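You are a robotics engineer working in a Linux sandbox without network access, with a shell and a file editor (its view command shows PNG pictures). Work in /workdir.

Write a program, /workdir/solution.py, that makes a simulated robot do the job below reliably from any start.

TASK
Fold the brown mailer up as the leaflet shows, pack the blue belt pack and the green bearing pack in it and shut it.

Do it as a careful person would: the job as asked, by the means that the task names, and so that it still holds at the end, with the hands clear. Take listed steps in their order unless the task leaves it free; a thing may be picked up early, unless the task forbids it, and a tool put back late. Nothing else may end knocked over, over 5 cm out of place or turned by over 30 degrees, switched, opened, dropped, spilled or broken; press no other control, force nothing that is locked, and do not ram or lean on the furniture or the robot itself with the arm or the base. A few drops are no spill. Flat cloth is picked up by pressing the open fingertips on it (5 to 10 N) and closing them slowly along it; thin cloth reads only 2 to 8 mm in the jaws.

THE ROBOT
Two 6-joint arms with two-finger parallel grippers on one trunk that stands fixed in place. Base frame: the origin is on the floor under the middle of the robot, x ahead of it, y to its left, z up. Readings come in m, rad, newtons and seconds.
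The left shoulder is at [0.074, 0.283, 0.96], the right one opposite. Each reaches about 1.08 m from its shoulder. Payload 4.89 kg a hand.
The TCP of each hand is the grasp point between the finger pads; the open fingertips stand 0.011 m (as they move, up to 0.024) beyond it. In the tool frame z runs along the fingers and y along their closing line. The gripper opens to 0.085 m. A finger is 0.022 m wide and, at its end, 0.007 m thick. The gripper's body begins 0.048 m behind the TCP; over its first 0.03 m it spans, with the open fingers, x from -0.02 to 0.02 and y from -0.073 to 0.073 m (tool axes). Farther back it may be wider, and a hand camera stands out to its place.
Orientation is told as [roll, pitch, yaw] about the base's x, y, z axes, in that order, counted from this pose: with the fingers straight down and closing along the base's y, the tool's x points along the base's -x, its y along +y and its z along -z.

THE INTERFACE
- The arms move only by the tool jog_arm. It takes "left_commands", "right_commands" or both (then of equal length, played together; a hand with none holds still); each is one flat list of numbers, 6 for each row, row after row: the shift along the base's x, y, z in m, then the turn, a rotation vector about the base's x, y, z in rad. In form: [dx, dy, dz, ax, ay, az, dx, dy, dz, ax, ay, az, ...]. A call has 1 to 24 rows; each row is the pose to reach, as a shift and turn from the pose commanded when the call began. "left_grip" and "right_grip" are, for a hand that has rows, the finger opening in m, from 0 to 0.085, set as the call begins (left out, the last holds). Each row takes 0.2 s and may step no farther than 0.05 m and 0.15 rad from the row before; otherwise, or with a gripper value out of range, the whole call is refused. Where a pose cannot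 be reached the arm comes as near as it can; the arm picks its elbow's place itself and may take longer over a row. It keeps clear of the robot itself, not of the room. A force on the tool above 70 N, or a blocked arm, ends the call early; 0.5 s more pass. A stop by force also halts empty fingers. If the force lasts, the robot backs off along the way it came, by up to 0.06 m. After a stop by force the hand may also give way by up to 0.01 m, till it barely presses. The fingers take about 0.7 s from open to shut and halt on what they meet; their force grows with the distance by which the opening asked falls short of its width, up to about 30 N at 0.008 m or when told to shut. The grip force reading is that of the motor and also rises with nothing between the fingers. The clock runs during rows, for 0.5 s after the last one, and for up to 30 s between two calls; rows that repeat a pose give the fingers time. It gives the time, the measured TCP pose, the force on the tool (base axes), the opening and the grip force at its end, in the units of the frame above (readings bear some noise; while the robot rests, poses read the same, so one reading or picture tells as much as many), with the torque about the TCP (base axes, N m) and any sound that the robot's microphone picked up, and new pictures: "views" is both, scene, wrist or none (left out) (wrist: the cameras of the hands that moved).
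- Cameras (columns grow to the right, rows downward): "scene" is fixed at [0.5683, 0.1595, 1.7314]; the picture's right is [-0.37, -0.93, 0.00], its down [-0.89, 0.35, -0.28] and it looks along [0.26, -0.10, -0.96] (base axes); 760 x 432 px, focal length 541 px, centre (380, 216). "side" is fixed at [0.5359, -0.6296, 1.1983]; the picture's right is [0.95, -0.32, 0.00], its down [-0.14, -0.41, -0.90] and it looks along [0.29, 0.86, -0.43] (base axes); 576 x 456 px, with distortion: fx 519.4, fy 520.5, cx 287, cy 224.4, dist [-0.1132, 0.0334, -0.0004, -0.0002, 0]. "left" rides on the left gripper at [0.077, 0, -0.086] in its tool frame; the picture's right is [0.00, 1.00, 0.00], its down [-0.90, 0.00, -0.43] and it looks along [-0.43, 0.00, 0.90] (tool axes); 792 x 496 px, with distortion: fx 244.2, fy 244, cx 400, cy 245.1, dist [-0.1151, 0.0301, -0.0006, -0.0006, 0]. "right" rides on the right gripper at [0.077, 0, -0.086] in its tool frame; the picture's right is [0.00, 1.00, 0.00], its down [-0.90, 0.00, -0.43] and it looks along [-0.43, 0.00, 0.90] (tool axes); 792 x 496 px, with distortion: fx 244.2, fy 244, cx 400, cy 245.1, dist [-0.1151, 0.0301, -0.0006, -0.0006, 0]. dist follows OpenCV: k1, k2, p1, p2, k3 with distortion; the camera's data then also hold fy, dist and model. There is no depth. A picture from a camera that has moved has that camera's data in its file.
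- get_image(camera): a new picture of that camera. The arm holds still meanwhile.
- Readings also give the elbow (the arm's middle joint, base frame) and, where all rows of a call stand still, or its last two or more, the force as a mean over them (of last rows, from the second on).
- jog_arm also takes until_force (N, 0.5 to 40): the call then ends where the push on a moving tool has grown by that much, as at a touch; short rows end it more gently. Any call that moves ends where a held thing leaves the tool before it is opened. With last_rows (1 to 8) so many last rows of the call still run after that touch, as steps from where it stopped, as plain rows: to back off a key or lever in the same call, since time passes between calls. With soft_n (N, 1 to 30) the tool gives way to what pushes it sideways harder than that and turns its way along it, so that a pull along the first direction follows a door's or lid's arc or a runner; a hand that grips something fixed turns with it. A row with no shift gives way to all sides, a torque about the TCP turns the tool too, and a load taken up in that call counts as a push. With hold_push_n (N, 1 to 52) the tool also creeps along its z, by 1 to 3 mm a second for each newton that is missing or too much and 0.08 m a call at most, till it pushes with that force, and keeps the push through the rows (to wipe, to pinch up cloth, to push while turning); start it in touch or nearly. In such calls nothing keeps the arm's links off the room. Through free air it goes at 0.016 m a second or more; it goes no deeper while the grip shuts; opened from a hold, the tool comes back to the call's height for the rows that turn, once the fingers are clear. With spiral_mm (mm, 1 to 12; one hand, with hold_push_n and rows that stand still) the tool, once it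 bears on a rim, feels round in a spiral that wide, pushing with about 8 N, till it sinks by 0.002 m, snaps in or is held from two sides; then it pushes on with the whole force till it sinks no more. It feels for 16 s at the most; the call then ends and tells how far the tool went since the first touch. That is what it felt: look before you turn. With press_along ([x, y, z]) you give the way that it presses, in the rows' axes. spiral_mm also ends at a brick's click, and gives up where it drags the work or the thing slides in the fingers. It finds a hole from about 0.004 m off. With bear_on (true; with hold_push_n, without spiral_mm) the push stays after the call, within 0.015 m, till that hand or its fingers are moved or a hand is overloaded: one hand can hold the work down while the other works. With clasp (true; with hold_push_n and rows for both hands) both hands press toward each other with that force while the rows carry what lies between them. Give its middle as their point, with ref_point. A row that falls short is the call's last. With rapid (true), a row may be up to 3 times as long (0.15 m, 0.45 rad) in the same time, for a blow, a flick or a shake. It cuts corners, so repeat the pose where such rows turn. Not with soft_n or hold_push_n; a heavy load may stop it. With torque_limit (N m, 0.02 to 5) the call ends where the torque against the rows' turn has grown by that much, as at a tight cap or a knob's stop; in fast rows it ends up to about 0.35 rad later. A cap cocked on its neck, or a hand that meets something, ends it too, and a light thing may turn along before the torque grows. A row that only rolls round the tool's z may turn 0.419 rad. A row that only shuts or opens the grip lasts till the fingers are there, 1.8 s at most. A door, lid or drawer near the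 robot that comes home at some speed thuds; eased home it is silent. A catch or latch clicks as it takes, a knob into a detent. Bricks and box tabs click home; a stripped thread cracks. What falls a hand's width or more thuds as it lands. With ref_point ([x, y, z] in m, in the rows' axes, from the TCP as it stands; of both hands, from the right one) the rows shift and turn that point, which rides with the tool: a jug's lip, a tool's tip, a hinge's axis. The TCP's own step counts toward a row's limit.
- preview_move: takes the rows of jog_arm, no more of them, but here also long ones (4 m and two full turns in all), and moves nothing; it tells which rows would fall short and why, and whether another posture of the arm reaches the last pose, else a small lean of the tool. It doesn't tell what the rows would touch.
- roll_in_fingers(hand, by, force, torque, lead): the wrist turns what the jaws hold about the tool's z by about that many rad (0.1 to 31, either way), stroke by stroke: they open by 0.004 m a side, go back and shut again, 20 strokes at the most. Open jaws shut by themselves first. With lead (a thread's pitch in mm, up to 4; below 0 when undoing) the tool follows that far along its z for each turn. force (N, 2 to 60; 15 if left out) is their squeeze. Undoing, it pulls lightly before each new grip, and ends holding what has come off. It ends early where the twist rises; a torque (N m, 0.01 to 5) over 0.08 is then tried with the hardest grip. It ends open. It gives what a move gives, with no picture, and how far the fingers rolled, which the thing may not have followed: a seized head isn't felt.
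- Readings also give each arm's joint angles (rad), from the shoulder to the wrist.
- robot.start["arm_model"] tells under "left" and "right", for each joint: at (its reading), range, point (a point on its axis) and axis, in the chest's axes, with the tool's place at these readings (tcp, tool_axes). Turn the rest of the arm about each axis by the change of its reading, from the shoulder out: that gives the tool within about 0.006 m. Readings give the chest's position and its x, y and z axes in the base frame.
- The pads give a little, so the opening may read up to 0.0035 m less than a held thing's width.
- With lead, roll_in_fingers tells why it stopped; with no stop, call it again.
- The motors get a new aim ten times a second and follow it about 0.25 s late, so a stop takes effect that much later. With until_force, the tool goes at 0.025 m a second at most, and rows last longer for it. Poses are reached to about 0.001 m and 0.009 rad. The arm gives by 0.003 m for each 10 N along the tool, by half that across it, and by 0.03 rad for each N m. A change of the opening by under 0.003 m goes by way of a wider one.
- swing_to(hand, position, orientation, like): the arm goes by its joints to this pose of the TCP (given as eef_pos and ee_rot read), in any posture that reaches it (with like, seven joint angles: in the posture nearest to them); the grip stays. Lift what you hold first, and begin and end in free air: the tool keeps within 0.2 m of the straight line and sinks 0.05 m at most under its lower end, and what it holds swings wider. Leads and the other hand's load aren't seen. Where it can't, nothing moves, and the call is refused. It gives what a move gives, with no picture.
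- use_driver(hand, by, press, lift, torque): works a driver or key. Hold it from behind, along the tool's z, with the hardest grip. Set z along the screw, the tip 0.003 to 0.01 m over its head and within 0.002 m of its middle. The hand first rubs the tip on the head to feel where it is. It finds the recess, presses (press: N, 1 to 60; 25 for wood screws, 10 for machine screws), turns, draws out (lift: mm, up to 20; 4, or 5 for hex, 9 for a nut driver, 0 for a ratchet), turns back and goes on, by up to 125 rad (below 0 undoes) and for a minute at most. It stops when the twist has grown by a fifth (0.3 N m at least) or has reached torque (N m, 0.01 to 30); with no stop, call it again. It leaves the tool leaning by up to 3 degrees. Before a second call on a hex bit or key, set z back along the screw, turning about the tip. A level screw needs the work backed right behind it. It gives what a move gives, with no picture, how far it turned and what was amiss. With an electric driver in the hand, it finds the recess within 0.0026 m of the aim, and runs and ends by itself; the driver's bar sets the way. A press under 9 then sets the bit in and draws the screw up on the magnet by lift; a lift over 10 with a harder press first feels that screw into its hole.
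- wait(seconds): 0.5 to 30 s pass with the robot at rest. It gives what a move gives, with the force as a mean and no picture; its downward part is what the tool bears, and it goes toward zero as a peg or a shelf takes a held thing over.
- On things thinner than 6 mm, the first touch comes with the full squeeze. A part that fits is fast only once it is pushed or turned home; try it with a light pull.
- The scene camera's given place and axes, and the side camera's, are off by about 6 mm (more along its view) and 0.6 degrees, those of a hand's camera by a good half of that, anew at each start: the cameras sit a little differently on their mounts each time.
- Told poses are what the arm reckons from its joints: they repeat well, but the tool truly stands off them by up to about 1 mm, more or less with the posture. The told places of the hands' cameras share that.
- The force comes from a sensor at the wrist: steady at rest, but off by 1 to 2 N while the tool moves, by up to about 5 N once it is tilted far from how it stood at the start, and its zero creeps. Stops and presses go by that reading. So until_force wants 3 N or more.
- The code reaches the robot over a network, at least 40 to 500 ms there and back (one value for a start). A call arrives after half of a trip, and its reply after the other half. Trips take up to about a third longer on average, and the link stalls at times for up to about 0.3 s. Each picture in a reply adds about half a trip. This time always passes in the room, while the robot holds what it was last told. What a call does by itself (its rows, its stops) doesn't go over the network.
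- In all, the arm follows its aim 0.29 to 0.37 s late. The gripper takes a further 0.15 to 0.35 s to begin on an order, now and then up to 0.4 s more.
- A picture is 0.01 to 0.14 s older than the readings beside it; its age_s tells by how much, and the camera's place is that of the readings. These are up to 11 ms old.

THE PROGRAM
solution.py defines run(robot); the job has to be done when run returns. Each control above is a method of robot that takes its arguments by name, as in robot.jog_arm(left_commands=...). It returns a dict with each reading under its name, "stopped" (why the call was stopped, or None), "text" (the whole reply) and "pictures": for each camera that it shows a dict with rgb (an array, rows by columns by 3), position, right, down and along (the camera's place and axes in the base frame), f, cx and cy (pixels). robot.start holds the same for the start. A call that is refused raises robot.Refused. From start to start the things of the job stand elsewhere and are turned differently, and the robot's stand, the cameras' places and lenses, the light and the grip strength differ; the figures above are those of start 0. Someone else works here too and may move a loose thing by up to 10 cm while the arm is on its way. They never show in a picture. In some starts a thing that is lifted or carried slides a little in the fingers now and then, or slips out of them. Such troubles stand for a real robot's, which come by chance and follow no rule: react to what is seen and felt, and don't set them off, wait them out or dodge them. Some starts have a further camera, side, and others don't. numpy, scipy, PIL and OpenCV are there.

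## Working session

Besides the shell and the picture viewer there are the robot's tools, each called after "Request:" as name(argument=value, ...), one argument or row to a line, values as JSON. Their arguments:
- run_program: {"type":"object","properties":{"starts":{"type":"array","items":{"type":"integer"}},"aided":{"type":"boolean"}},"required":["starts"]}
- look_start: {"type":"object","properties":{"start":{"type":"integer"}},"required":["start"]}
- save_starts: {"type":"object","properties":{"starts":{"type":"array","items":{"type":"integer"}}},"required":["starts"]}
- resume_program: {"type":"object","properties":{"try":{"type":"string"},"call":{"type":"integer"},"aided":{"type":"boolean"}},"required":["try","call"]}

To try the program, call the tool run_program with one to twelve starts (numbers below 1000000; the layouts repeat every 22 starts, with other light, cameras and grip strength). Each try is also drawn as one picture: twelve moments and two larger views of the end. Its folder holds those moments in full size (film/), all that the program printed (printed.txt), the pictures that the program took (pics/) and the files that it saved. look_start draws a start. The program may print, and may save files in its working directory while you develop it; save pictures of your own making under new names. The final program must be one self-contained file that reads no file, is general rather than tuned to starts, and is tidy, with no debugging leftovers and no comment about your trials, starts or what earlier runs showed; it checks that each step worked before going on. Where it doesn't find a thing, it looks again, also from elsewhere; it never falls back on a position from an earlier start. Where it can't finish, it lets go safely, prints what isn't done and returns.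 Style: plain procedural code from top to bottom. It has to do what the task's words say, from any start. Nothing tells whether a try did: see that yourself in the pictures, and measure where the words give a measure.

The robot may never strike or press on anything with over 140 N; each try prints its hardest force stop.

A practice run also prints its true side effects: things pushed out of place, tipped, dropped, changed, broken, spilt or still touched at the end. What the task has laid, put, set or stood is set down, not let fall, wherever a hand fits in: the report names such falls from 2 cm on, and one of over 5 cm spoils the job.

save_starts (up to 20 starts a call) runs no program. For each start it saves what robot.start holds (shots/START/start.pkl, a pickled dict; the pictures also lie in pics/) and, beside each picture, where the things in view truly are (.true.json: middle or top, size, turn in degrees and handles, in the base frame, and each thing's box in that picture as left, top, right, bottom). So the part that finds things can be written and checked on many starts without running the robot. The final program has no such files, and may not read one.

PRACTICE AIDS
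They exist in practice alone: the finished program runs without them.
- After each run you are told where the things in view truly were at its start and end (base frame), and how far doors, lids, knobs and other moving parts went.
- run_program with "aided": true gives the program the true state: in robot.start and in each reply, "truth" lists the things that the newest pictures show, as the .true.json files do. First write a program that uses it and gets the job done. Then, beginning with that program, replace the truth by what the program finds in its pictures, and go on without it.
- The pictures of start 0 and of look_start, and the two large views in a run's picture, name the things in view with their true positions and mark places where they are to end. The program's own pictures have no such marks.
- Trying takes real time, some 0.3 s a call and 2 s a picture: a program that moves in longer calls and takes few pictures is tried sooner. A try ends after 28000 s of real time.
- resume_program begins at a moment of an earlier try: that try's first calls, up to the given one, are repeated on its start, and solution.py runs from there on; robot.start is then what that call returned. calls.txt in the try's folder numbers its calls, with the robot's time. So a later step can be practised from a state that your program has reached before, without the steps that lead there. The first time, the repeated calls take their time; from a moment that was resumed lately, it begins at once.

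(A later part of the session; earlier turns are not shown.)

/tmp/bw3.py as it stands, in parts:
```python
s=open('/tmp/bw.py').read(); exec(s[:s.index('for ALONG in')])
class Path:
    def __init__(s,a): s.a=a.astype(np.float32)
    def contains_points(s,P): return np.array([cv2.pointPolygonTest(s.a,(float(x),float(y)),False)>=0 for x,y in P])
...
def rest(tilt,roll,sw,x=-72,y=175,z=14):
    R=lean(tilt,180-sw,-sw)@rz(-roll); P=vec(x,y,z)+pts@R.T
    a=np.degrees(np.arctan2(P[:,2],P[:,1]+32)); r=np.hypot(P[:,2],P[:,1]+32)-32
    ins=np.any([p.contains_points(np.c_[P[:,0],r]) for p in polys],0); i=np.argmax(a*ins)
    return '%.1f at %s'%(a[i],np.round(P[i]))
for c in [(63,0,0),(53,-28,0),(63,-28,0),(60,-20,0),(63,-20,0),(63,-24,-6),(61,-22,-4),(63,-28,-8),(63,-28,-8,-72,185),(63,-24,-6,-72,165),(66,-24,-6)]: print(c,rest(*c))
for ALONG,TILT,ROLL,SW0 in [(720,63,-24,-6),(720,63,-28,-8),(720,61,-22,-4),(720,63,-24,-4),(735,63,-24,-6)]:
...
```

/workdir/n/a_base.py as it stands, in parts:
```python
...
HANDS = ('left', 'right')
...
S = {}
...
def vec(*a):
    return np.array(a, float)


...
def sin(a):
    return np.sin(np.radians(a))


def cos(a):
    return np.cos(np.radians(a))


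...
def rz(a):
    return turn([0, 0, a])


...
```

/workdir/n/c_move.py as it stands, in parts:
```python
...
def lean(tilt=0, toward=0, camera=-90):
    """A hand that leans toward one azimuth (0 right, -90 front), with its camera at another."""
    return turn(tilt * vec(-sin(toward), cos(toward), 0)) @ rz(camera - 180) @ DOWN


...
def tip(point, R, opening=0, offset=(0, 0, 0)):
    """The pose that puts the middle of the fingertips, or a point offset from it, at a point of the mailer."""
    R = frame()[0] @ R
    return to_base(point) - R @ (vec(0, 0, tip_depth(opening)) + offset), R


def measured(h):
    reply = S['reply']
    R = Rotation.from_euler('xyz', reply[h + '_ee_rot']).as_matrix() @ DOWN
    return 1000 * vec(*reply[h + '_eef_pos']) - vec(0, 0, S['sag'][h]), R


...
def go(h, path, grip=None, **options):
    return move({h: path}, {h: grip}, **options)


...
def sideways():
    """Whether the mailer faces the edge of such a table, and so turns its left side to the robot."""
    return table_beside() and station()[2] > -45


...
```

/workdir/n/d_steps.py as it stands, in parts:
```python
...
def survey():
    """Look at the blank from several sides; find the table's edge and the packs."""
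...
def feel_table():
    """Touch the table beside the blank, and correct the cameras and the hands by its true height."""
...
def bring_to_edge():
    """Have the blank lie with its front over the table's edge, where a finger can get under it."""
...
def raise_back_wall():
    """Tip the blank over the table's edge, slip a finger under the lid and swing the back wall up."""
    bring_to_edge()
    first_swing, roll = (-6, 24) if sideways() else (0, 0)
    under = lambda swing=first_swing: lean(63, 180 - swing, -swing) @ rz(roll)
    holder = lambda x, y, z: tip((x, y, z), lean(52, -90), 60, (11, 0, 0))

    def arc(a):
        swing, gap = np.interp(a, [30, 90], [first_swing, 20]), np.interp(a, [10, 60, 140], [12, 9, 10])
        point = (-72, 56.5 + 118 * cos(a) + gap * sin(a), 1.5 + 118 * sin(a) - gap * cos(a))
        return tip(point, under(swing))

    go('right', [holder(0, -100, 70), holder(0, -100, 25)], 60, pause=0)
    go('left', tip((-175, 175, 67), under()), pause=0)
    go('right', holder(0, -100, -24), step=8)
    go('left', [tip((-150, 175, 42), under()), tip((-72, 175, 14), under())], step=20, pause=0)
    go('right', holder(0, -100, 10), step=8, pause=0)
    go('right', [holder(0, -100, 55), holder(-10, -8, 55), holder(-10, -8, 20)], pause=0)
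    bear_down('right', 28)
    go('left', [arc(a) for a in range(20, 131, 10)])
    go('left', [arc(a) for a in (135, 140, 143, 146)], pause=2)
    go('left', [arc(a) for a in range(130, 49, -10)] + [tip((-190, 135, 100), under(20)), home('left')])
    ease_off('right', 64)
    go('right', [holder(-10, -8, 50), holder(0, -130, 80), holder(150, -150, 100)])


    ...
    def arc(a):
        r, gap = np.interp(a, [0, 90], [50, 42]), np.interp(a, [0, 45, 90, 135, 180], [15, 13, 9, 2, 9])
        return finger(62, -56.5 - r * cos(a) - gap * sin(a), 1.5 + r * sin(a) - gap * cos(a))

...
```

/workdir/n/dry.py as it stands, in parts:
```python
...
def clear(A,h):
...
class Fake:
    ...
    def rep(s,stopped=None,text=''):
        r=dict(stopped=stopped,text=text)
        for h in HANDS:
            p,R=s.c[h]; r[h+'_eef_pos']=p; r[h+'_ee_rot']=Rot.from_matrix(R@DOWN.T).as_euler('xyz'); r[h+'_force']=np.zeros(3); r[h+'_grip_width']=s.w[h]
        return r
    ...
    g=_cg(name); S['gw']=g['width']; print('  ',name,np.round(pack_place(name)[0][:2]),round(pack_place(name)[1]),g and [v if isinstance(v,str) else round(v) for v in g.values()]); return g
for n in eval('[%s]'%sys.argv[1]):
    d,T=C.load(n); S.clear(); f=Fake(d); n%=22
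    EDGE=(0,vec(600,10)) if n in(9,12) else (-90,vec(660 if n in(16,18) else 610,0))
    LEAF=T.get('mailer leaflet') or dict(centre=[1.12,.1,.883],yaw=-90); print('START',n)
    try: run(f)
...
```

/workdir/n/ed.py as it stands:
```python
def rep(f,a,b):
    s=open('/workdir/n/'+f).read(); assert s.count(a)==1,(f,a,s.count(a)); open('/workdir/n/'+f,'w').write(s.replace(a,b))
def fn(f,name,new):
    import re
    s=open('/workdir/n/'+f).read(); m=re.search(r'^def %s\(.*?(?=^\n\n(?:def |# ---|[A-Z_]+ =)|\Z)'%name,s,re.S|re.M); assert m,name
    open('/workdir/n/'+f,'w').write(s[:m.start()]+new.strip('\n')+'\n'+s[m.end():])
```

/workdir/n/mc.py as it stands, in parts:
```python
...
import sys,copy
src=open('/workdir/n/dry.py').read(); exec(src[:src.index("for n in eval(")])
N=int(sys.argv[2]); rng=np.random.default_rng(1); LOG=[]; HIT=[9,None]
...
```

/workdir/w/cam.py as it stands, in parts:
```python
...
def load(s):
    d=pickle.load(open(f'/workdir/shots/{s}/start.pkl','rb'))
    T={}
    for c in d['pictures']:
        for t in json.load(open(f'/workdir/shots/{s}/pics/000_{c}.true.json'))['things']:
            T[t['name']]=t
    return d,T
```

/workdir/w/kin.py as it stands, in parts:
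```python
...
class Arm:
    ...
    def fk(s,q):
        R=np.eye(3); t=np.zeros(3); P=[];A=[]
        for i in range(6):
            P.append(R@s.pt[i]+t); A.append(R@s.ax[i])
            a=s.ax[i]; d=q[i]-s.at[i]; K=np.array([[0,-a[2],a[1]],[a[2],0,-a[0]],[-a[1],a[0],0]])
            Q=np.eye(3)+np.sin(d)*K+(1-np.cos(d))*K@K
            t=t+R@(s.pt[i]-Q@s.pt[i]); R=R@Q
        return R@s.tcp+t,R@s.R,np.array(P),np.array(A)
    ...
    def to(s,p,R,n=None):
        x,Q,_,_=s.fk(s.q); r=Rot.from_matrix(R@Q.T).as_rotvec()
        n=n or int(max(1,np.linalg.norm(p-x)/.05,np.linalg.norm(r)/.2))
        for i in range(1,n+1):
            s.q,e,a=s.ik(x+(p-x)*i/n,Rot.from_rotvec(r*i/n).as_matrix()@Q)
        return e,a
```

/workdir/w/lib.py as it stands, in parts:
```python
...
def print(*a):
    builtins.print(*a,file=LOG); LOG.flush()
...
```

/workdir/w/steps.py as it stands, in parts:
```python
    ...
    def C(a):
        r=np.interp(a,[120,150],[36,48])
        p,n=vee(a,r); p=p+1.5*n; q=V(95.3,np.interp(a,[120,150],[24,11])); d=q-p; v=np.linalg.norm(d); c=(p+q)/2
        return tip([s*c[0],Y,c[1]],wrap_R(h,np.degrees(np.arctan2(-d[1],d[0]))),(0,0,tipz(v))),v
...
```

View /workdir/runs/056_start144/film.png

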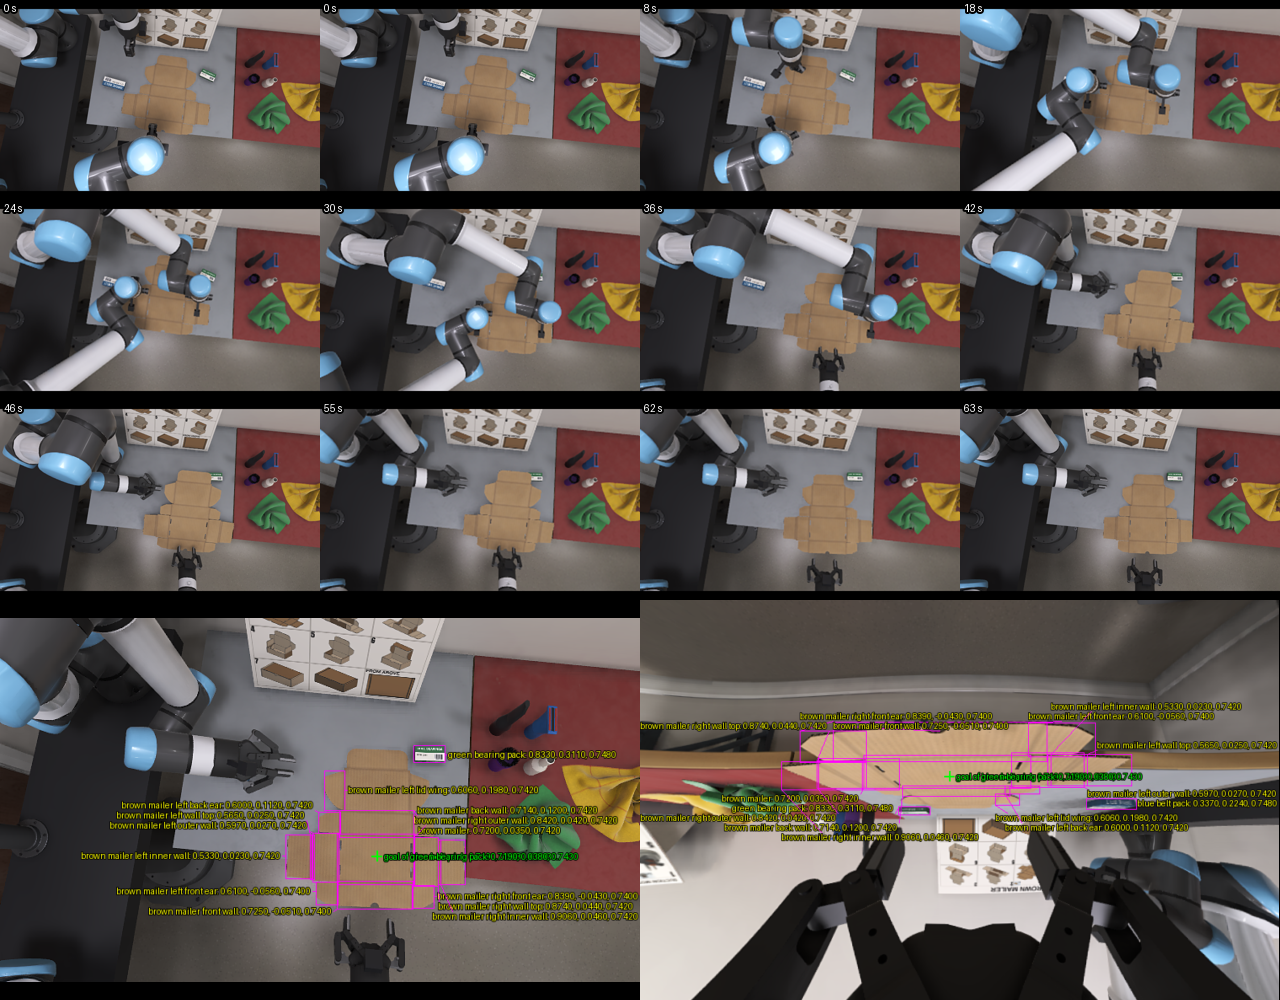

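```bash
cd /workdir; cat > /tmp/bw4.py <<'E'
import sys,os
sys.argv=['x','']
src=open('/workdir/n/dry.py').read(); exec(src[:src.index("for n in eval(")])
s=open('/tmp/bw3.py').read(); exec(s[s.index('class Path'):s.index('for c in')])
d,T=C.load(12); EDGE=(0,vec(600,10)); LEAF=T['mailer leaflet']
S.clear(); f=Fake(d); S.update(robot=f,reply=f.start,clicks=0,sag=dict.fromkeys(HANDS,0.0)); S['aim']={h:measured(h) for h in HANDS}
survey(); feel_table(); bring_to_edge(); A=f.A['left']; q0=A.q.copy()
def at(p,tilt,roll,sw,reset=True):
    if reset: A.q=q0.copy()
    P,R=tip(p,lean(tilt,180-sw,-sw)@rz(-roll)); e=A.to(P/1000,R); q=A.q; J=A.fk(q)[2]
    return 'w1 %s low %.0f lim %.2f err %.0f beam %.0f leaf %.0f'%(np.round(1000*J[3]).astype(int),1000*J[3:,2].min()-740,np.minimum(q-A.rng[:,0],A.rng[:,1]-q).min(),1000*e[0],*(1000*np.array(clear(f.A,'left')[1:3])))
print('stop144',at((-148.6,172.9,55.7),63,-24,-6)); print('stop141',at((-158.4,177.5,61.2),63,-24,-6)); print('start ok',at((-175,175,67),63,-24,-6))
for c in [(53,-28,0),(53,-14,0),(53,0,0),(56,-20,0),(58,-28,-20),(58,-28,-35),(60,-28,-35),(63,-28,-35),(63,-45,-35),(63,-28,-45),(58,-14,-25),(58,0,-25),(58,0,-35),(56,-10,-15),(55,-20,-10)]:
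    a=at((-175,175,67),*c); print(c,a[a.index('low'):],'|',at((-72,175,14),*c,False),'| rest',rest(*c),rest(*c,-72,190)[:4],rest(*c,-76,195,12)[:4],flush=True)
E
timeout 200 python3 /tmp/bw4.py
```

```text
stop144 w1 [328 326 829] low 89 lim 0.13 err 0 beam 56 leaf 56
stop141 w1 [318 330 835] low 95 lim 0.14 err 0 beam 46 leaf 57
start ok w1 [304 328 841] low 101 lim 0.12 err 0 beam 29 leaf 67
(53, -28, 0) low 148 lim 0.26 err 0 beam 47 leaf 69 | w1 [398 353 835] low 95 lim 0.29 err 0 beam 136 leaf 29 | rest 22.2 at [-130.  180.   87.] 19.9 18.1
(53, -14, 0) low 148 lim 0.01 err 0 beam 47 leaf 69 | w1 [398 353 835] low 95 lim 0.05 err 0 beam 136 leaf 29 | rest 21.5 at [-129.  157.   75.] 20.3 18.7
(53, 0, 0) low 148 lim 0.00 err 1 beam 47 leaf 68 | w1 [398 353 835] low 95 lim 0.00 err 0 beam 136 leaf 28 | rest 24.0 at [-128.  146.   79.] 24.1 22.4
(56, -20, 0) low 134 lim 0.13 err 0 beam 38 leaf 65 | w1 [394 352 820] low 80 lim 0.16 err 0 beam 134 leaf 22 | rest 20.2 at [-129.  183.   79.] 18.6 16.7
(58, -28, -20) low 133 lim 0.00 err 0 beam 41 leaf 113 | w1 [420 281 818] low 78 lim 0.00 err 0 beam 137 leaf 86 | rest 25.1 at [-135.   85.   55.] 20.8 19.1
(58, -28, -35) low 145 lim 0.00 err 6 beam 59 leaf 150 | w1 [444 239 828] low 88 lim 0.00 err 3 beam 148 leaf 129 | rest 27.9 at [-110.   72.   55.] 24.8 23.1
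(60, -28, -35) low 134 lim 0.00 err 6 beam 53 leaf 149 | w1 [444 235 818] low 78 lim 0.00 err 2 beam 147 leaf 129 | rest 26.6 at [-111.   71.   52.] 23.6 22.0
(63, -28, -35) low 118 lim 0.00 err 5 beam 46 leaf 147 | w1 [444 229 802] low 62 lim 0.00 err 2 beam 147 leaf 131 | rest 24.9 at [-117.   83.   53.] 22.3 20.2
(63, -45, -35) low 127 lim 0.00 err 0 beam 47 leaf 156 | w1 [444 227 806] low 66 lim 0.02 err 0 beam 146 leaf 134 | rest 26.5 at [-130.  170.  100.] 24.3 22.6
(63, -28, -45) low 130 lim 0.00 err 11 beam 63 leaf 169 | w1 [461 208 811] low 71 lim 0.00 err 7 beam 157 leaf 153 | rest 26.4 at [-108.   88.   60.] 23.6 22.1
(58, -14, -25) low 133 lim 0.00 err 5 beam 45 leaf 121 | w1 [427 268 817] low 77 lim 0.00 err 3 beam 140 leaf 97 | rest 30.8 at [-119.   82.   68.] 22.7 21.1
(58, 0, -25) low 129 lim 0.00 err 7 beam 44 leaf 117 | w1 [427 270 815] low 75 lim 0.00 err 5 beam 141 leaf 94 | rest 26.4 at [-107.  113.   72.] 28.0 26.6
(58, 0, -35) low 135 lim 0.00 err 12 beam 56 leaf 142 | w1 [444 243 819] low 79 lim 0.00 err 8 beam 149 leaf 122 | rest 35.5 at [-97.  82.  81.] 30.1 29.5
(56, -10, -15) low 138 lim 0.00 err 3 beam 42 leaf 97 | w1 [413 301 824] low 84 lim 0.00 err 1 beam 136 leaf 70 | rest 22.7 at [-120.  132.   68.] 22.6 20.7
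(55, -20, -10) low 142 lim 0.00 err 0 beam 43 leaf 88 | w1 [408 318 828] low 88 lim 0.00 err 0 beam 135 leaf 58 | rest 21.7 at [-129.  159.   76.] 20.6 18.8
```

```bash
cd /workdir; grep -l "leant" runs/05[0-5]*/log.txt runs/04[3-9]*/log.txt | head; python3 - <<'E'
s=open('/tmp/bw4.py').read(); s=s[:s.index("print('stop144'")]
s+='''
for c,p in [((53,-28,0),(-72,175,14)),((53,-28,0),(-76,190,12.5)),((53,-28,-5),(-76,192,12.5)),((53,-28,-8),(-76,195,12.5)),((53,-33,-10),(-76,195,12.5)),((53,-24,-5),(-76,192,12.5)),((53,-28,-5),(-78,188,12.5)),((53,-28,-5),(-72,195,12.5)),((52,-28,-6),(-76,196,12.5))]:
    a=at((-175,p[1],67),*c); print(c,p,a[a.index('low'):],'|',at(p,*c,False),'| rest',rest(*c,*p),flush=True)
'''
open('/tmp/bw5.py','w').write(s)
E
timeout 200 python3 /tmp/bw5.py; grep -n "raise_back_wall" runs/055_start141/log.txt | cut -c1-200; head -c 1500 runs/056_start144/calls.txt | tail -c 600
```

```text
runs/050_start9/log.txt
(53, -28, 0) (-72, 175, 14) low 148 lim 0.26 err 0 beam 47 leaf 69 | w1 [398 353 835] low 95 lim 0.29 err 0 beam 136 leaf 29 | rest 22.2 at [-130.  180.   87.]
(53, -28, 0) (-76, 190, 12.5) low 148 lim 0.29 err 0 beam 46 leaf 64 | w1 [389 366 833] low 93 lim 0.32 err 0 beam 131 leaf 17 | rest 18.7 at [-129.  182.   72.]
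(53, -28, -5) (-76, 192, 12.5) low 149 lim 0.20 err 0 beam 47 leaf 70 | w1 [394 352 834] low 94 lim 0.24 err 0 beam 131 leaf 29 | rest 19.2 at [-129.  179.   73.]
(53, -28, -8) (-76, 195, 12.5) low 150 lim 0.15 err 0 beam 48 leaf 74 | w1 [397 344 835] low 95 lim 0.19 err 0 beam 132 leaf 36 | rest 19.2 at [-129.  179.   73.]
(53, -33, -10) (-76, 195, 12.5) low 151 lim 0.20 err 0 beam 49 leaf 77 | w1 [400 338 835] low 95 lim 0.24 err 0 beam 132 leaf 42 | rest 19.6 at [-130.  176.   74.]
(53, -24, -5) (-76, 192, 12.5) low 149 lim 0.13 err 0 beam 47 leaf 70 | w1 [394 352 834] low 94 lim 0.17 err 0 beam 131 leaf 29 | rest 19.2 at [-129.  180.   74.]
(53, -28, -5) (-78, 188, 12.5) low 149 lim 0.19 err 0 beam 47 leaf 72 | w1 [394 348 834] low 94 lim 0.23 err 0 beam 129 leaf 32 | rest 19.2 at [-130.  175.   72.]
(53, -28, -5) (-72, 195, 12.5) low 149 lim 0.21 err 0 beam 47 leaf 69 | w1 [397 354 834] low 94 lim 0.24 err 0 beam 135 leaf 27 | rest 19.5 at [-129.  182.   76.]
(52, -28, -6) (-76, 196, 12.5) low 154 lim 0.19 err 0 beam 51 leaf 72 | w1 [396 352 839] low 99 lim 0.22 err 0 beam 132 leaf 31 | rest 19.4 at [-130.  182.   76.]
26:#31 49s raise_back_wall R(0.2 -93.5 34.4) F(-2 -1 2) w60.0/0   >#32 off(-0.8 0.3 0.0 t0) front=0 back=0
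27:#33 52s raise_back_wall L(-176.0 175.6 67.2) F(-3 0 2) w0.0/18   >#34 off(-0.8 0.3 0.0 t0) front=0 back=0
28:#35 55s raise_back_wall R(-0.6 -93.5 -15.2) F(-2 0 3) w60.0/0   >#36 off(-0.8 -2.5 0.0 t20) front=-1 back=-0
29:#37 57s raise_back_wall L(-72.4 175.1 14.1) F(-3 0 2) w0.0/18   >#38 off(4.6 -6.3 -3.3 t20) front=-2 back=-1
30:#39 59s raise_back_wall R(-0.4 -93.3 18.9) F(-2 0 2) w60.0/0   >#40 off(6.6 -11.5 -4.3 t17) front=-2 back=-1
31:#41 61s raise_back_wall R(-10.3 -1.2 29.3) F(-2 0 2) w60.0/0   >#42 off(7.6 -14.5 -4.8 t16) front=-2 back=-1
32:#43 63s bear/raise_back_wall R(-10.0 -0.9 17.4) F(-2 1 2) w60.0/0 TOUCH
33:#44 65s pres/raise_back_wall R(-9.2 0.3 11.3) F(-4 4 26) w61.6/4 
34:#45 68s raise_back_wall L(-72.9 -11.8 98.5) F(-1 2 2) w0.0/18   >#46 off(8.8 -17.5 -6.0 t0) front=-1 back=121 lid=7 lw=15
35:#47 71s raise_back_wall L(-72.8 -29.7 86.5) F(-2 17 21) w0.0/18   >#48 off(9.6 -19.5 -4.8 t0) front=-1 back=136 lid=-8 lbe=-4 lw=26 rbe=-4
36:#49 76s raise_back_wall L(-200.6 -0.2 135.3) F(-0 -0 0) w0.0/18   >#50 off(9.8 -19.5 -4.7 t0) front=-1 back=69 lw=15
37:#51 78s ease/raise_back_wall R(-10.0 -2.2 15.7) F(-3 1 2) w64.8/0 
38:#52 81s raise_back_wall R(149.3 -144.3 109.1) F(-3 0 1) w64.8/0   >#53 off(9.8 -19.4 -4.6 t0) front=-1 lw=15
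m
3 3.4 s get_image
4 3.9 s get_image
5 8.0 s jog_arm
6 8.3 s get_image
7 8.7 s get_image
8 18.1 s jog_arm
9 18.4 s get_image
10 18.9 s get_image
11 20.9 s jog_arm
12 21.2 s get_image
13 21.7 s get_image
14 23.9 s jog_arm
15 25.6 s jog_arm
16 30.1 s jog_arm
17 32.0 s jog_arm
18 32.3 s get_image
19 32.8 s get_image
20 35.8 s jog_arm
21 36.0 s get_image
22 39.5 s jog_arm
23 39.7 s get_image
24 42.4 s jog_arm
25 42.7 s get_image
26 45.2 s jog_arm
27 45.5 s get_image
28 45.9 s get_image
29 46.3 s get_image
30 46.8 s get_image
31 48.6 s jog_arm
32 54.7 s jog_arm
33 56.4 s jog_arm
34 62.4 s jog_arm
```

```bash
cd /workdir; python3 - <<'E'
exec(open('/workdir/n/ed.py').read())
rep('d_steps.py','''    first_swing, roll = (-6, 24) if sideways() else (0, 0)
    under = lambda swing=first_swing: lean(63, 180 - swing, -swing) @ rz(roll)
''','''    # A steeper hand would shove the loose blank aside, so it waits under the wing's edge until the base is held.
    tilt, roll, wait_at = (53, 28, -112) if sideways() else (63, 0, -72)
    under = lambda swing=0: lean(tilt, 180 - swing, -swing) @ rz(roll)
''')
rep('d_steps.py',"swing, gap = np.interp(a, [30, 90], [first_swing, 20]), np","swing, gap = np.interp(a, [30, 90], [0, 20]), np")
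rep('d_steps.py',"[tip((-150, 175, 42), under()), tip((-72, 175, 14), under())], step=20","[tip((-150, 175, 42), under()), tip((wait_at, 175, 14), under())], step=20")
rep('d_steps.py',"    go('left', [arc(a) for a in range(20, 131, 10)])","    go('left', [tip((-72, 175, 14), under())] + [arc(a) for a in range(20, 131, 10)], step=25)")
E
sed -n '/^def raise_back_wall/,/^def base_holder/p' n/d_steps.py; timeout 100 python3 n/dry.py 12; ./mk watch=raise_back_wall stop=fold_all_ears
```

```text
def raise_back_wall():
    """Tip the blank over the table's edge, slip a finger under the lid and swing the back wall up."""
    bring_to_edge()
    # A steeper hand would shove the loose blank aside, so it waits under the wing's edge until the base is held.
    tilt, roll, wait_at = (53, 28, -112) if sideways() else (63, 0, -72)
    under = lambda swing=0: lean(tilt, 180 - swing, -swing) @ rz(roll)
    holder = lambda x, y, z: tip((x, y, z), lean(52, -90), 60, (11, 0, 0))

    def arc(a):
        swing, gap = np.interp(a, [30, 90], [0, 20]), np.interp(a, [10, 60, 140], [12, 9, 10])
        point = (-72, 56.5 + 118 * cos(a) + gap * sin(a), 1.5 + 118 * sin(a) - gap * cos(a))
        return tip(point, under(swing))

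    go('right', [holder(0, -100, 70), holder(0, -100, 25)], 60, pause=0)
    go('left', tip((-175, 175, 67), under()), pause=0)
    go('right', holder(0, -100, -24), step=8)
    go('left', [tip((-150, 175, 42), under()), tip((wait_at, 175, 14), under())], step=20, pause=0)
    go('right', holder(0, -100, 10), step=8, pause=0)
    go('right', [holder(0, -100, 55), holder(-10, -8, 55), holder(-10, -8, 20)], pause=0)
    bear_down('right', 28)
    go('left', [tip((-72, 175, 14), under())] + [arc(a) for a in range(20, 131, 10)], step=25)
    go('left', [arc(a) for a in (135, 140, 143, 146)], pause=2)
    go('left', [arc(a) for a in range(130, 49, -10)] + [tip((-190, 135, 100), under(20)), home('left')])
    ease_off('right', 64)
    go('right', [holder(-10, -8, 50), holder(0, -130, 80), holder(150, -150, 100)])


def base_holder(side, x, y, z):
START 12
   blue [-116. -282.] 80 ['right', -180, 0, 'stow', 0, 8, 45, 67, 80]
   green [-207.  183.] 70 ['left', -270, 0, 'stow', 0, 4, 75, 85, 70]
The mailer is folded, packed and shut.
  t 494 calls 201
     hold_base l box=0.01
     fold_ear r arm=0.01
UNDEFINED _AID in jog_arm
UNDEFINED _AID in _look
```

Request:
run_program(
  starts=[144,141,119],
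  aided=true,
)

```text
start 144: the program ran to its end; ended at 98 s after 51 calls; force stops 0; side effects: mailer is still touched; picture: runs/057_start144/film.png
truly, at the start (base frame, m): brown mailer middle [0.603, 0.123, 0.741], turned -2.0 degrees; blue belt pack middle [0.333, 0.224, 0.748], turned 170.0 degrees; brown mailer inside top [0.603, 0.127, 0.743], turned -2.0 degrees; green bearing pack middle [0.798, 0.315, 0.748], turned -20.0 degrees; brown mailer front wall middle [0.6, 0.038, 0.741], turned to 0.0 degrees (shut 90.0, open 0.0); brown mailer left lid wing middle [0.506, 0.298, 0.741], turned to 0.0 degrees (shut 90.0, open 0.0); mailer leaflet middle [0.58, 0.52, 0.883], turned 0.0 degrees; brown mailer left front ear middle [0.485, 0.044, 0.741], turned to -0.0 degrees (shut 90.0, open 0.0); brown mailer left back ear middle [0.491, 0.212, 0.741], turned to 0.0 degrees (shut 90.0, open 0.0); brown mailer right front ear middle [0.715, 0.035, 0.741], turned to -0.0 degrees (shut 90.0, open 0.0); brown mailer lid middle [0.609, 0.293, 0.741], turned to -0.0 degrees (shut 90.0, open 0.0); brown mailer tuck flap middle [0.612, 0.373, 0.741], turned to -0.0 degrees (shut 90.0, open 0.0); brown mailer left outer wall middle [0.481, 0.128, 0.741], turned to -0.0 degrees (shut 90.0, open 0.0); brown mailer left wall top middle [0.448, 0.129, 0.741], turned to 0.0 degrees (shut 90.0, open 0.0); brown mailer back wall middle [0.606, 0.209, 0.741], turned to -0.0 degrees (shut 90.0, open 0.0); brown mailer left inner wall middle [0.417, 0.13, 0.741], turned to 0.0 degrees (shut 90.0, open 0.0)
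truly, at the end (base frame, m): brown mailer middle [0.727, 0.03, 0.741], turned -6.0 degrees; blue belt pack middle [0.333, 0.224, 0.748], turned 170.0 degrees; brown mailer inside top [0.727, 0.034, 0.743], turned -6.0 degrees; green bearing pack middle [0.833, 0.311, 0.748], turned 4.0 degrees; brown mailer back wall middle [0.734, 0.095, 0.769], turned to 72.0 degrees (shut 90.0, open 0.0); brown mailer front wall middle [0.72, -0.032, 0.77], turned to 79.1 degrees (shut 90.0, open 0.0); brown mailer right back ear middle [0.848, 0.082, 0.768], turned to -0.3 degrees (shut 90.0, open 0.0); brown mailer right outer wall middle [0.848, 0.017, 0.742], turned to 0.1 degrees (shut 90.0, open 0.0); brown mailer lid middle [0.737, 0.12, 0.849], turned to 0.9 degrees (shut 90.0, open 0.0); brown mailer right front ear middle [0.833, -0.048, 0.768], turned to -10.2 degrees (shut 90.0, open 0.0); brown mailer right wall top middle [0.881, 0.013, 0.742], turned to 0.0 degrees (shut 90.0, open 0.0); brown mailer right lid wing middle [0.839, 0.109, 0.85], turned to 0.0 degrees (shut 90.0, open 0.0); brown mailer left inner wall middle [0.541, 0.05, 0.742], turned to -0.0 degrees (shut 90.0, open 0.0); brown mailer left lid wing middle [0.634, 0.126, 0.852], turned to 15.6 degrees (shut 90.0, open 0.0); brown mailer left front ear middle [0.606, -0.023, 0.768], turned to -10.2 degrees (shut 90.0, open 0.0); brown mailer right inner wall middle [0.912, 0.01, 0.742], turned to -0.0 degrees (shut 90.0, open 0.0)
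truly, parts that move: brown mailer front wall turns from 90 (shut) to 0 (open) degrees: 0 at the start, -1 to 142.9 on the way, 79.1 at the end; brown mailer left lid wing turns from 90 (shut) to 0 (open) degrees: 0 at the start, 0 to 28.4 on the way, 15.6 at the end; brown mailer left front ear turns from 90 (shut) to 0 (open) degrees: -0 at the start, -21.8 to 0.1 on the way, -10.2 at the end; brown mailer left back ear turns from 90 (shut) to 0 (open) degrees: 0 at the start, -9.2 to 0 on the way, -0.3 at the end; brown mailer right front ear turns from 90 (shut) to 0 (open) degrees: -0 at the start, -21.8 to -0 on the way, -10.2 at the end; brown mailer lid turns from 90 (shut) to 0 (open) degrees: -0 at the start, -6.8 to 6.8 on the way, 0.9 at the end; brown mailer tuck flap turns from 90 (shut) to 0 (open) degrees: -0 at the start, -0 to -0 on the way, -0 at the end; brown mailer left outer wall turns from 90 (shut) to 0 (open) degrees: -0 at the start, -0 to 0.2 on the way, 0.1 at the end

start 141: the program ran to its end; ended at 107 s after 62 calls; force stops 0; side effects: mailer is still touched; picture: runs/057_start141/film.png
truly, at the start (base frame, m): brown mailer middle [0.621, 0.149, 0.741], turned 31.0 degrees; blue belt pack middle [0.287, 0.276, 0.748], turned -105.0 degrees; brown mailer inside top [0.619, 0.152, 0.743], turned 31.0 degrees; green bearing pack middle [0.871, 0.414, 0.748], turned -163.0 degrees; mailer leaflet middle [0.58, 0.521, 0.883], turned 0.0 degrees; brown mailer left front ear middle [0.566, 0.018, 0.741], turned to -0.0 degrees (shut 90.0, open 0.0); brown mailer tuck flap middle [0.493, 0.363, 0.741], turned to -0.0 degrees (shut 90.0, open 0.0); brown mailer left lid wing middle [0.445, 0.242, 0.741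], turned to 0.0 degrees (shut 90.0, open 0.0); brown mailer lid middle [0.534, 0.294, 0.741], turned to -0.0 degrees (shut 90.0, open 0.0); brown mailer left wall top middle [0.488, 0.069, 0.741], turned to 0.0 degrees (shut 90.0, open 0.0); brown mailer left outer wall middle [0.516, 0.086, 0.741], turned to -0.0 degrees (shut 90.0, open 0.0); brown mailer left inner wall middle [0.461, 0.053, 0.741], turned to 0.0 degrees (shut 90.0, open 0.0); brown mailer front wall middle [0.665, 0.076, 0.741], turned to 0.0 degrees (shut 90.0, open 0.0); brown mailer right lid wing middle [0.622, 0.348, 0.741], turned to 0.0 degrees (shut 90.0, open 0.0); brown mailer back wall middle [0.577, 0.223, 0.741], turned to -0.0 degrees (shut 90.0, open 0.0); brown mailer left back ear middle [0.479, 0.162, 0.741], turned to 0.0 degrees (shut 90.0, open 0.0)
truly, at the end (base frame, m): brown mailer middle [0.729, 0.029, 0.741], turned -5.0 degrees; blue belt pack middle [0.287, 0.276, 0.748], turned -105.0 degrees; brown mailer inside top [0.73, 0.033, 0.743], turned -5.0 degrees; green bearing pack middle [0.871, 0.414, 0.748], turned -163.0 degrees; brown mailer back wall middle [0.735, 0.095, 0.769], turned to 70.2 degrees (shut 90.0, open 0.0); brown mailer front wall middle [0.723, -0.033, 0.77], turned to 78.3 degrees (shut 90.0, open 0.0); brown mailer right outer wall middle [0.851, 0.018, 0.741], turned to 0.0 degrees (shut 90.0, open 0.0); brown mailer right back ear middle [0.85, 0.084, 0.767], turned to -0.6 degrees (shut 90.0, open 0.0); brown mailer lid middle [0.738, 0.123, 0.848], turned to 1.1 degrees (shut 90.0, open 0.0); brown mailer right front ear middle [0.837, -0.048, 0.768], turned to -10.8 degrees (shut 90.0, open 0.0); brown mailer right wall top middle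 [0.883, 0.015, 0.742], turned to 0.3 degrees (shut 90.0, open 0.0); brown mailer right lid wing middle [0.841, 0.113, 0.849], turned to 0.0 degrees (shut 90.0, open 0.0); brown mailer left inner wall middle [0.543, 0.047, 0.742], turned to 0.0 degrees (shut 90.0, open 0.0); brown mailer left back ear middle [0.621, 0.106, 0.767], turned to -0.6 degrees (shut 90.0, open 0.0); brown mailer left front ear middle [0.609, -0.026, 0.768], turned to -10.8 degrees (shut 90.0, open 0.0); brown mailer left outer wall middle [0.607, 0.041, 0.742], turned to 0.1 degrees (shut 90.0, open 0.0)
truly, parts that move: brown mailer left front ear turns from 90 (shut) to 0 (open) degrees: -0 at the start, -21.2 to 0.1 on the way, -10.8 at the end; brown mailer tuck flap turns from 90 (shut) to 0 (open) degrees: -0 at the start, -0 to -0 on the way, -0 at the end; brown mailer left lid wing turns from 90 (shut) to 0 (open) degrees: 0 at the start, 0 to 35 on the way, 16.2 at the end; brown mailer lid turns from 90 (shut) to 0 (open) degrees: -0 at the start, -5.7 to 7.1 on the way, 1.1 at the end; brown mailer left wall top turns from 90 (shut) to 0 (open) degrees: 0 at the start, 0 to 0.1 on the way, 0.1 at the end; brown mailer left outer wall turns from 90 (shut) to 0 (open) degrees: -0 at the start, -0 to 0.1 on the way, 0.1 at the end; brown mailer left inner wall turns from 90 (shut) to 0 (open) degrees: 0 at the start, 0 to 0 on the way, 0 at the end; brown mailer front wall turns from 90 (shut) to 0 (open) degrees: 0 at the start, -1 to 142.9 on the way, 78.3 at the end

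start 119: the program ran to its end; ended at 108 s after 51 calls; force stops 0; side effects: mailer is still touched; picture: runs/057_start119/film.png
truly, at the start (base frame, m): brown mailer middle [0.621, 0.149, 0.741], turned 31.0 degrees; blue belt pack middle [0.287, 0.276, 0.748], turned -105.0 degrees; brown mailer inside top [0.619, 0.152, 0.743], turned 31.0 degrees; green bearing pack middle [0.871, 0.414, 0.748], turned -163.0 degrees; mailer leaflet middle [0.58, 0.52, 0.883], turned 0.0 degrees; brown mailer tuck flap middle [0.493, 0.363, 0.741], turned to -0.0 degrees (shut 90.0, open 0.0); brown mailer lid middle [0.534, 0.294, 0.741], turned to -0.0 degrees (shut 90.0, open 0.0); brown mailer right lid wing middle [0.622, 0.348, 0.741], turned to 0.0 degrees (shut 90.0, open 0.0); brown mailer left front ear middle [0.566, 0.018, 0.741], turned to -0.0 degrees (shut 90.0, open 0.0); brown mailer left outer wall middle [0.516, 0.086, 0.741], turned to -0.0 degrees (shut 90.0, open 0.0); brown mailer left wall top middle [0.488, 0.069, 0.741], turned to 0.0 degrees (shut 90.0, open 0.0); brown mailer left lid wing middle [0.445, 0.242, 0.741], turned to 0.0 degrees (shut 90.0, open 0.0); brown mailer left inner wall middle [0.461, 0.053, 0.741], turned to 0.0 degrees (shut 90.0, open 0.0); brown mailer front wall middle [0.665, 0.076, 0.741], turned to 0.0 degrees (shut 90.0, open 0.0); brown mailer back wall middle [0.577, 0.222, 0.741], turned to -0.0 degrees (shut 90.0, open 0.0); brown mailer left back ear middle [0.48, 0.162, 0.741], turned to 0.0 degrees (shut 90.0, open 0.0)
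truly, at the end (base frame, m): brown mailer middle [0.728, 0.031, 0.741], turned -5.0 degrees; blue belt pack middle [0.287, 0.276, 0.748], turned -105.0 degrees; brown mailer inside top [0.729, 0.035, 0.743], turned -5.0 degrees; green bearing pack middle [0.871, 0.414, 0.748], turned -163.0 degrees; brown mailer back wall middle [0.734, 0.096, 0.769], turned to 72.5 degrees (shut 90.0, open 0.0); brown mailer front wall middle [0.723, -0.03, 0.77], turned to 80.3 degrees (shut 90.0, open 0.0); brown mailer right back ear middle [0.849, 0.085, 0.768], turned to -0.5 degrees (shut 90.0, open 0.0); brown mailer right outer wall middle [0.85, 0.02, 0.742], turned to 0.2 degrees (shut 90.0, open 0.0); brown mailer lid middle [0.737, 0.12, 0.849], turned to 1.0 degrees (shut 90.0, open 0.0); brown mailer right front ear middle [0.836, -0.046, 0.768], turned to -12.6 degrees (shut 90.0, open 0.0); brown mailer right wall top middle [0.882, 0.017, 0.742], turned to 0.1 degrees (shut 90.0, open 0.0); brown mailer right lid wing middle [0.839, 0.111, 0.85], turned to 0.0 degrees (shut 90.0, open 0.0); brown mailer left inner wall middle [0.542, 0.049, 0.742], turned to -0.0 degrees (shut 90.0, open 0.0); brown mailer left back ear middle [0.62, 0.107, 0.768], turned to -0.5 degrees (shut 90.0, open 0.0); brown mailer left lid wing middle [0.634, 0.124, 0.852], turned to 17.0 degrees (shut 90.0, open 0.0); brown mailer left front ear middle [0.608, -0.024, 0.768], turned to -12.6 degrees (shut 90.0, open 0.0)
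truly, parts that move: brown mailer tuck flap turns from 90 (shut) to 0 (open) degrees: -0 at the start, -0 to -0 on the way, -0 at the end; brown mailer lid turns from 90 (shut) to 0 (open) degrees: -0 at the start, -6.3 to 7.3 on the way, 1 at the end; brown mailer right lid wing turns from 90 (shut) to 0 (open) degrees: 0 at the start, 0 to 0 on the way, 0 at the end; brown mailer left front ear turns from 90 (shut) to 0 (open) degrees: -0 at the start, -28.5 to 0.1 on the way, -12.6 at the end; brown mailer left outer wall turns from 90 (shut) to 0 (open) degrees: -0 at the start, -0 to 0.3 on the way, 0.1 at the end; brown mailer left wall top turns from 90 (shut) to 0 (open) degrees: 0 at the start, 0 to 0.1 on the way, 0 at the end; brown mailer left lid wing turns from 90 (shut) to 0 (open) degrees: 0 at the start, 0 to 36.4 on the way, 17 at the end; brown mailer left inner wall turns from 90 (shut) to 0 (open) degrees: 0 at the start, 0 to 0 on the way, -0 at the end
```

```bash
cd /workdir; for s in 144 141 119; do grep "raise_back\|LOOK\|GIVE" runs/057_start$s/log.txt | tail -n +5| cut -c1-220; echo; done
```

```text
#22 41s raise_back_wall L(-174.4 174.8 67.6) F(-0 -1 -1) w0.0/19   >#23 off(-2.0 -0.7 -0.2 t0) front=-0 back=0
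#24 44s raise_back_wall R(0.0 -93.1 -15.2) F(0 -1 -1) w60.3/0   >#25 off(-2.1 -3.5 -0.5 t20) front=-1 back=-0
#26 46s raise_back_wall L(-110.9 174.5 14.0) F(-0 -1 -0) w0.0/19   >#27 off(-2.1 -3.9 -0.2 t20) front=-1 back=-0
#28 49s raise_back_wall R(-0.9 -92.7 18.5) F(0 -1 -2) w60.3/0   >#29 off(-1.7 -2.5 -0.6 t12) front=-1 back=-0
#30 51s raise_back_wall R(-10.3 -0.7 29.3) F(-0 -1 -1) w60.3/0   >#31 off(-0.7 -3.9 -0.8 t12) front=-1 back=-0
#32 54s bear/raise_back_wall R(-10.0 -0.5 15.1) F(0 -1 -1) w60.3/0 TOUCH
#33 56s pres/raise_back_wall R(-9.5 0.0 10.9) F(-2 2 27) w62.5/4 
#34 60s raise_back_wall L(-71.4 -12.2 98.4) F(-0 -0 1) w0.0/19   >#35 off(5.3 -10.1 -7.9 t0) front=-1 back=125 lid=7 lw=16
#36 63s raise_back_wall L(-71.7 -27.2 87.6) F(-6 24 27) w0.0/19   >#37 off(5.1 -12.1 -6.4 t0) front=-1 back=139 lid=-7 lbe=-9 lw=28 rbe=-9
#38 69s raise_back_wall L(-199.4 0.1 134.5) F(-0 0 -0) w0.0/20   >#39 off(5.5 -12.5 -6.0 t0) front=-1 back=73 lw=16
#40 71s ease/raise_back_wall R(-10.3 -1.4 11.5) F(0 -1 -2) w64.0/0 
#41 74s raise_back_wall R(149.6 -144.4 109.6) F(-0 -1 -2) w64.0/0   >#42 off(5.6 -12.4 -6.1 t0) front=-1 lw=16
   LOOK #43 fold_walls ok=1 a=0.93 (727 31 -6.0) off(0.1 -1.3 0.2 t0) front=-1 lw=16(19)
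   LOOK #51 fold_walls ok=1 a=0.67 (727 30 -5.9) off(-0.4 0.4 -0.3 t0) front=79 back=72 lfe=-10(0) lw=16(19) rfe=-10(0)

   LOOK #25 reach_corners ok=1 a=0.52 (720 63 9.0) off(-0.4 -1.0 -0.0 t0) back=0
   LOOK #30 drag_blank ok=1 a=0.75 (723 40 -0.0) off(-0.8 -0.0 0.0 t0) back=0
#31 52s raise_back_wall R(0.6 -93.9 34.0) F(-2 1 2) w60.0/0   >#32 off(-0.8 0.0 0.0 t0) front=0 back=0
#33 56s raise_back_wall L(-175.4 174.4 67.8) F(-3 1 2) w0.0/18   >#34 off(-0.8 0.0 0.0 t0) front=0 back=0
#35 58s raise_back_wall R(0.6 -93.5 -14.8) F(-2 1 2) w60.0/0   >#36 off(-0.8 -3.2 0.0 t20) front=-1 back=-0
#37 60s raise_back_wall L(-112.2 174.4 14.2) F(-3 0 2) w0.0/17   >#38 off(-0.8 -3.2 0.0 t20) front=-1 back=-0
#39 62s raise_back_wall R(-0.2 -93.9 18.8) F(-3 -0 2) w60.0/0   >#40 off(-0.8 -2.2 0.0 t12) front=-1 back=-0
#41 64s raise_back_wall R(-9.9 -1.1 29.1) F(-2 1 3) w60.0/0   >#42 off(0.2 -3.4 -0.2 t12) front=-1 back=-0
#43 66s bear/raise_back_wall R(-10.1 -1.4 15.0) F(-2 0 3) w60.0/0 TOUCH
#44 68s pres/raise_back_wall R(-9.2 -0.5 11.2) F(-6 4 29) w61.6/4 
#45 72s raise_back_wall L(-72.8 -12.0 98.4) F(-3 2 2) w0.0/18   >#46 off(5.6 -9.6 -6.9 t0) front=-1 back=124 lid=7 lw=16
#47 74s raise_back_wall L(-72.9 -27.6 87.4) F(-8 23 25) w0.0/18   >#48 off(6.2 -11.5 -5.1 t0) front=-1 back=138 lid=-6 lbe=-7 lw=35 rbe=-7
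#49 80s raise_back_wall L(-200.5 0.1 134.5) F(-0 1 -0) w0.0/18   >#50 off(6.2 -11.6 -5.2 t0) front=-1 back=71 lw=16
#51 82s ease/raise_back_wall R(-9.8 -2.2 14.8) F(-2 0 1) w64.3/0 
#52 85s raise_back_wall R(150.0 -144.7 108.3) F(-2 -0 3) w64.3/0   >#53 off(6.3 -11.1 -5.5 t0) front=-1 lw=16
   LOOK #54 fold_walls ok=1 a=0.89 (727 28 -5.4) off(1.5 1.2 -0.0 t0) front=-1 lw=16
   LOOK #62 fold_walls ok=1 a=0.65 (727 35 -3.7) off(2.6 -5.5 -1.5 t0) front=78(75) back=70(74) lfe=-11(-0) rfe=-11(0)

#22 45s raise_back_wall L(-175.9 175.4 67.2) F(2 -0 -1) w0.0/33   >#23 off(-0.4 0.7 -0.0 t0) front=-0 back=0
#24 49s raise_back_wall R(-0.4 -93.1 -15.0) F(-3 -5 -0) w60.8/0   >#25 off(-0.4 -2.5 -0.0 t20) front=-1 back=-1
#26 51s raise_back_wall L(-112.2 175.6 14.0) F(1 -1 -1) w0.0/33   >#27 off(-0.4 -2.5 -0.0 t20) front=-1 back=-1
#28 54s raise_back_wall R(-0.3 -93.2 18.7) F(-3 -5 -1) w60.8/0   >#29 off(0.0 -1.1 -0.4 t12) front=-1 back=-1
#30 57s raise_back_wall R(-10.1 -1.0 28.4) F(-3 -6 -1) w60.5/0   >#31 off(1.0 -2.7 -0.6 t12) front=-1 back=-1
#32 59s bear/raise_back_wall R(-10.4 -1.1 14.8) F(-3 -5 -0) w60.8/0 TOUCH
#33 62s pres/raise_back_wall R(-9.7 -0.4 10.7) F(-7 -2 28) w61.1/7 
#34 67s raise_back_wall L(-72.5 -11.1 98.6) F(0 1 -0) w0.0/33   >#35 off(6.6 -7.9 -6.7 t0) front=-1 back=125 lid=7 lw=16
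#36 70s raise_back_wall L(-73.1 -26.9 86.9) F(-5 24 24) w0.0/33   >#37 off(6.9 -9.5 -5.5 t0) front=-1 back=139 lid=-6 lbe=-9 lw=36 rbe=-9
#38 76s raise_back_wall L(-200.0 0.7 134.7) F(1 0 0) w0.0/34   >#39 off(6.8 -9.3 -5.4 t0) front=-1 back=74 lw=17
#40 79s ease/raise_back_wall R(-10.4 -1.7 13.6) F(-4 -6 -1) w64.5/0 
#41 82s raise_back_wall R(149.7 -144.3 109.4) F(-3 -5 -1) w64.5/0   >#42 off(7.7 -9.2 -5.2 t0) front=-1 lw=17
   LOOK #43 fold_walls ok=1 a=0.90 (726 32 -5.1) off(1.9 -0.5 -0.1 t0) front=-1 lw=17
   LOOK #51 fold_walls ok=1 a=0.66 (727 30 -5.1) off(1.5 1.2 -0.1 t0) front=80 back=72 lfe=-13(-0) lw=17(20) rfe=-13(0)
```

```bash
cd /workdir; python3 - <<'E'
exec(open('/workdir/n/ed.py').read())
rep('d_steps.py','''    # A steeper hand would shove the loose blank aside, so it waits under the wing's edge until the base is held.
    tilt, roll, wait_at = (53, 28, -112) if sideways() else (63, 0, -72)
''','''    # A steeper hand would shove the blank aside, so that one starts under the wing and gets to the lid on the way up.
    tilt, roll, first_x = (53, 28, -110) if sideways() else (63, 0, -72)
''')
rep('d_steps.py',"tip((wait_at, 175","tip((first_x, 175")
rep('d_steps.py',"    go('left', [tip((-72, 175, 14), under())] + [arc(a) for a in range(20, 131, 10)], step=25)","    go('left', [arc(a) for a in range(20, 131, 10)])")
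rep('d_steps.py','''        point = (-72, 56.5 + 118 * cos(a) + gap * sin(a), 1.5 + 118 * sin(a) - gap * cos(a))
        return tip(point, under(swing))''','''        x = np.interp(a, [60, 110], [first_x, -72])
        return tip((x, 56.5 + 118 * cos(a) + gap * sin(a), 1.5 + 118 * sin(a) - gap * cos(a)), under(swing))''')
E
W=1 timeout 100 python3 n/dry.py 12; ./mk watch=raise_back_wall stop=fold_all_ears
```

```text
START 12
   blue [-116. -282.] 80 ['right', -180, 0, 'stow', 0, 8, 45, 67, 80]
   green [-207.  183.] 70 ['left', -270, 0, 'stow', 0, 4, 75, 85, 70]
The mailer is folded, packed and shut.
  t 493 calls 201
     hold_base l box=0.01 @23 [32 20 24] q[ 15  51  73 127  83 105]
     fold_ear r arm=0.01 @32 [-197   97  126] q[ 54  44  89 150 137 -53]
UNDEFINED _AID in jog_arm
UNDEFINED _AID in _look
```

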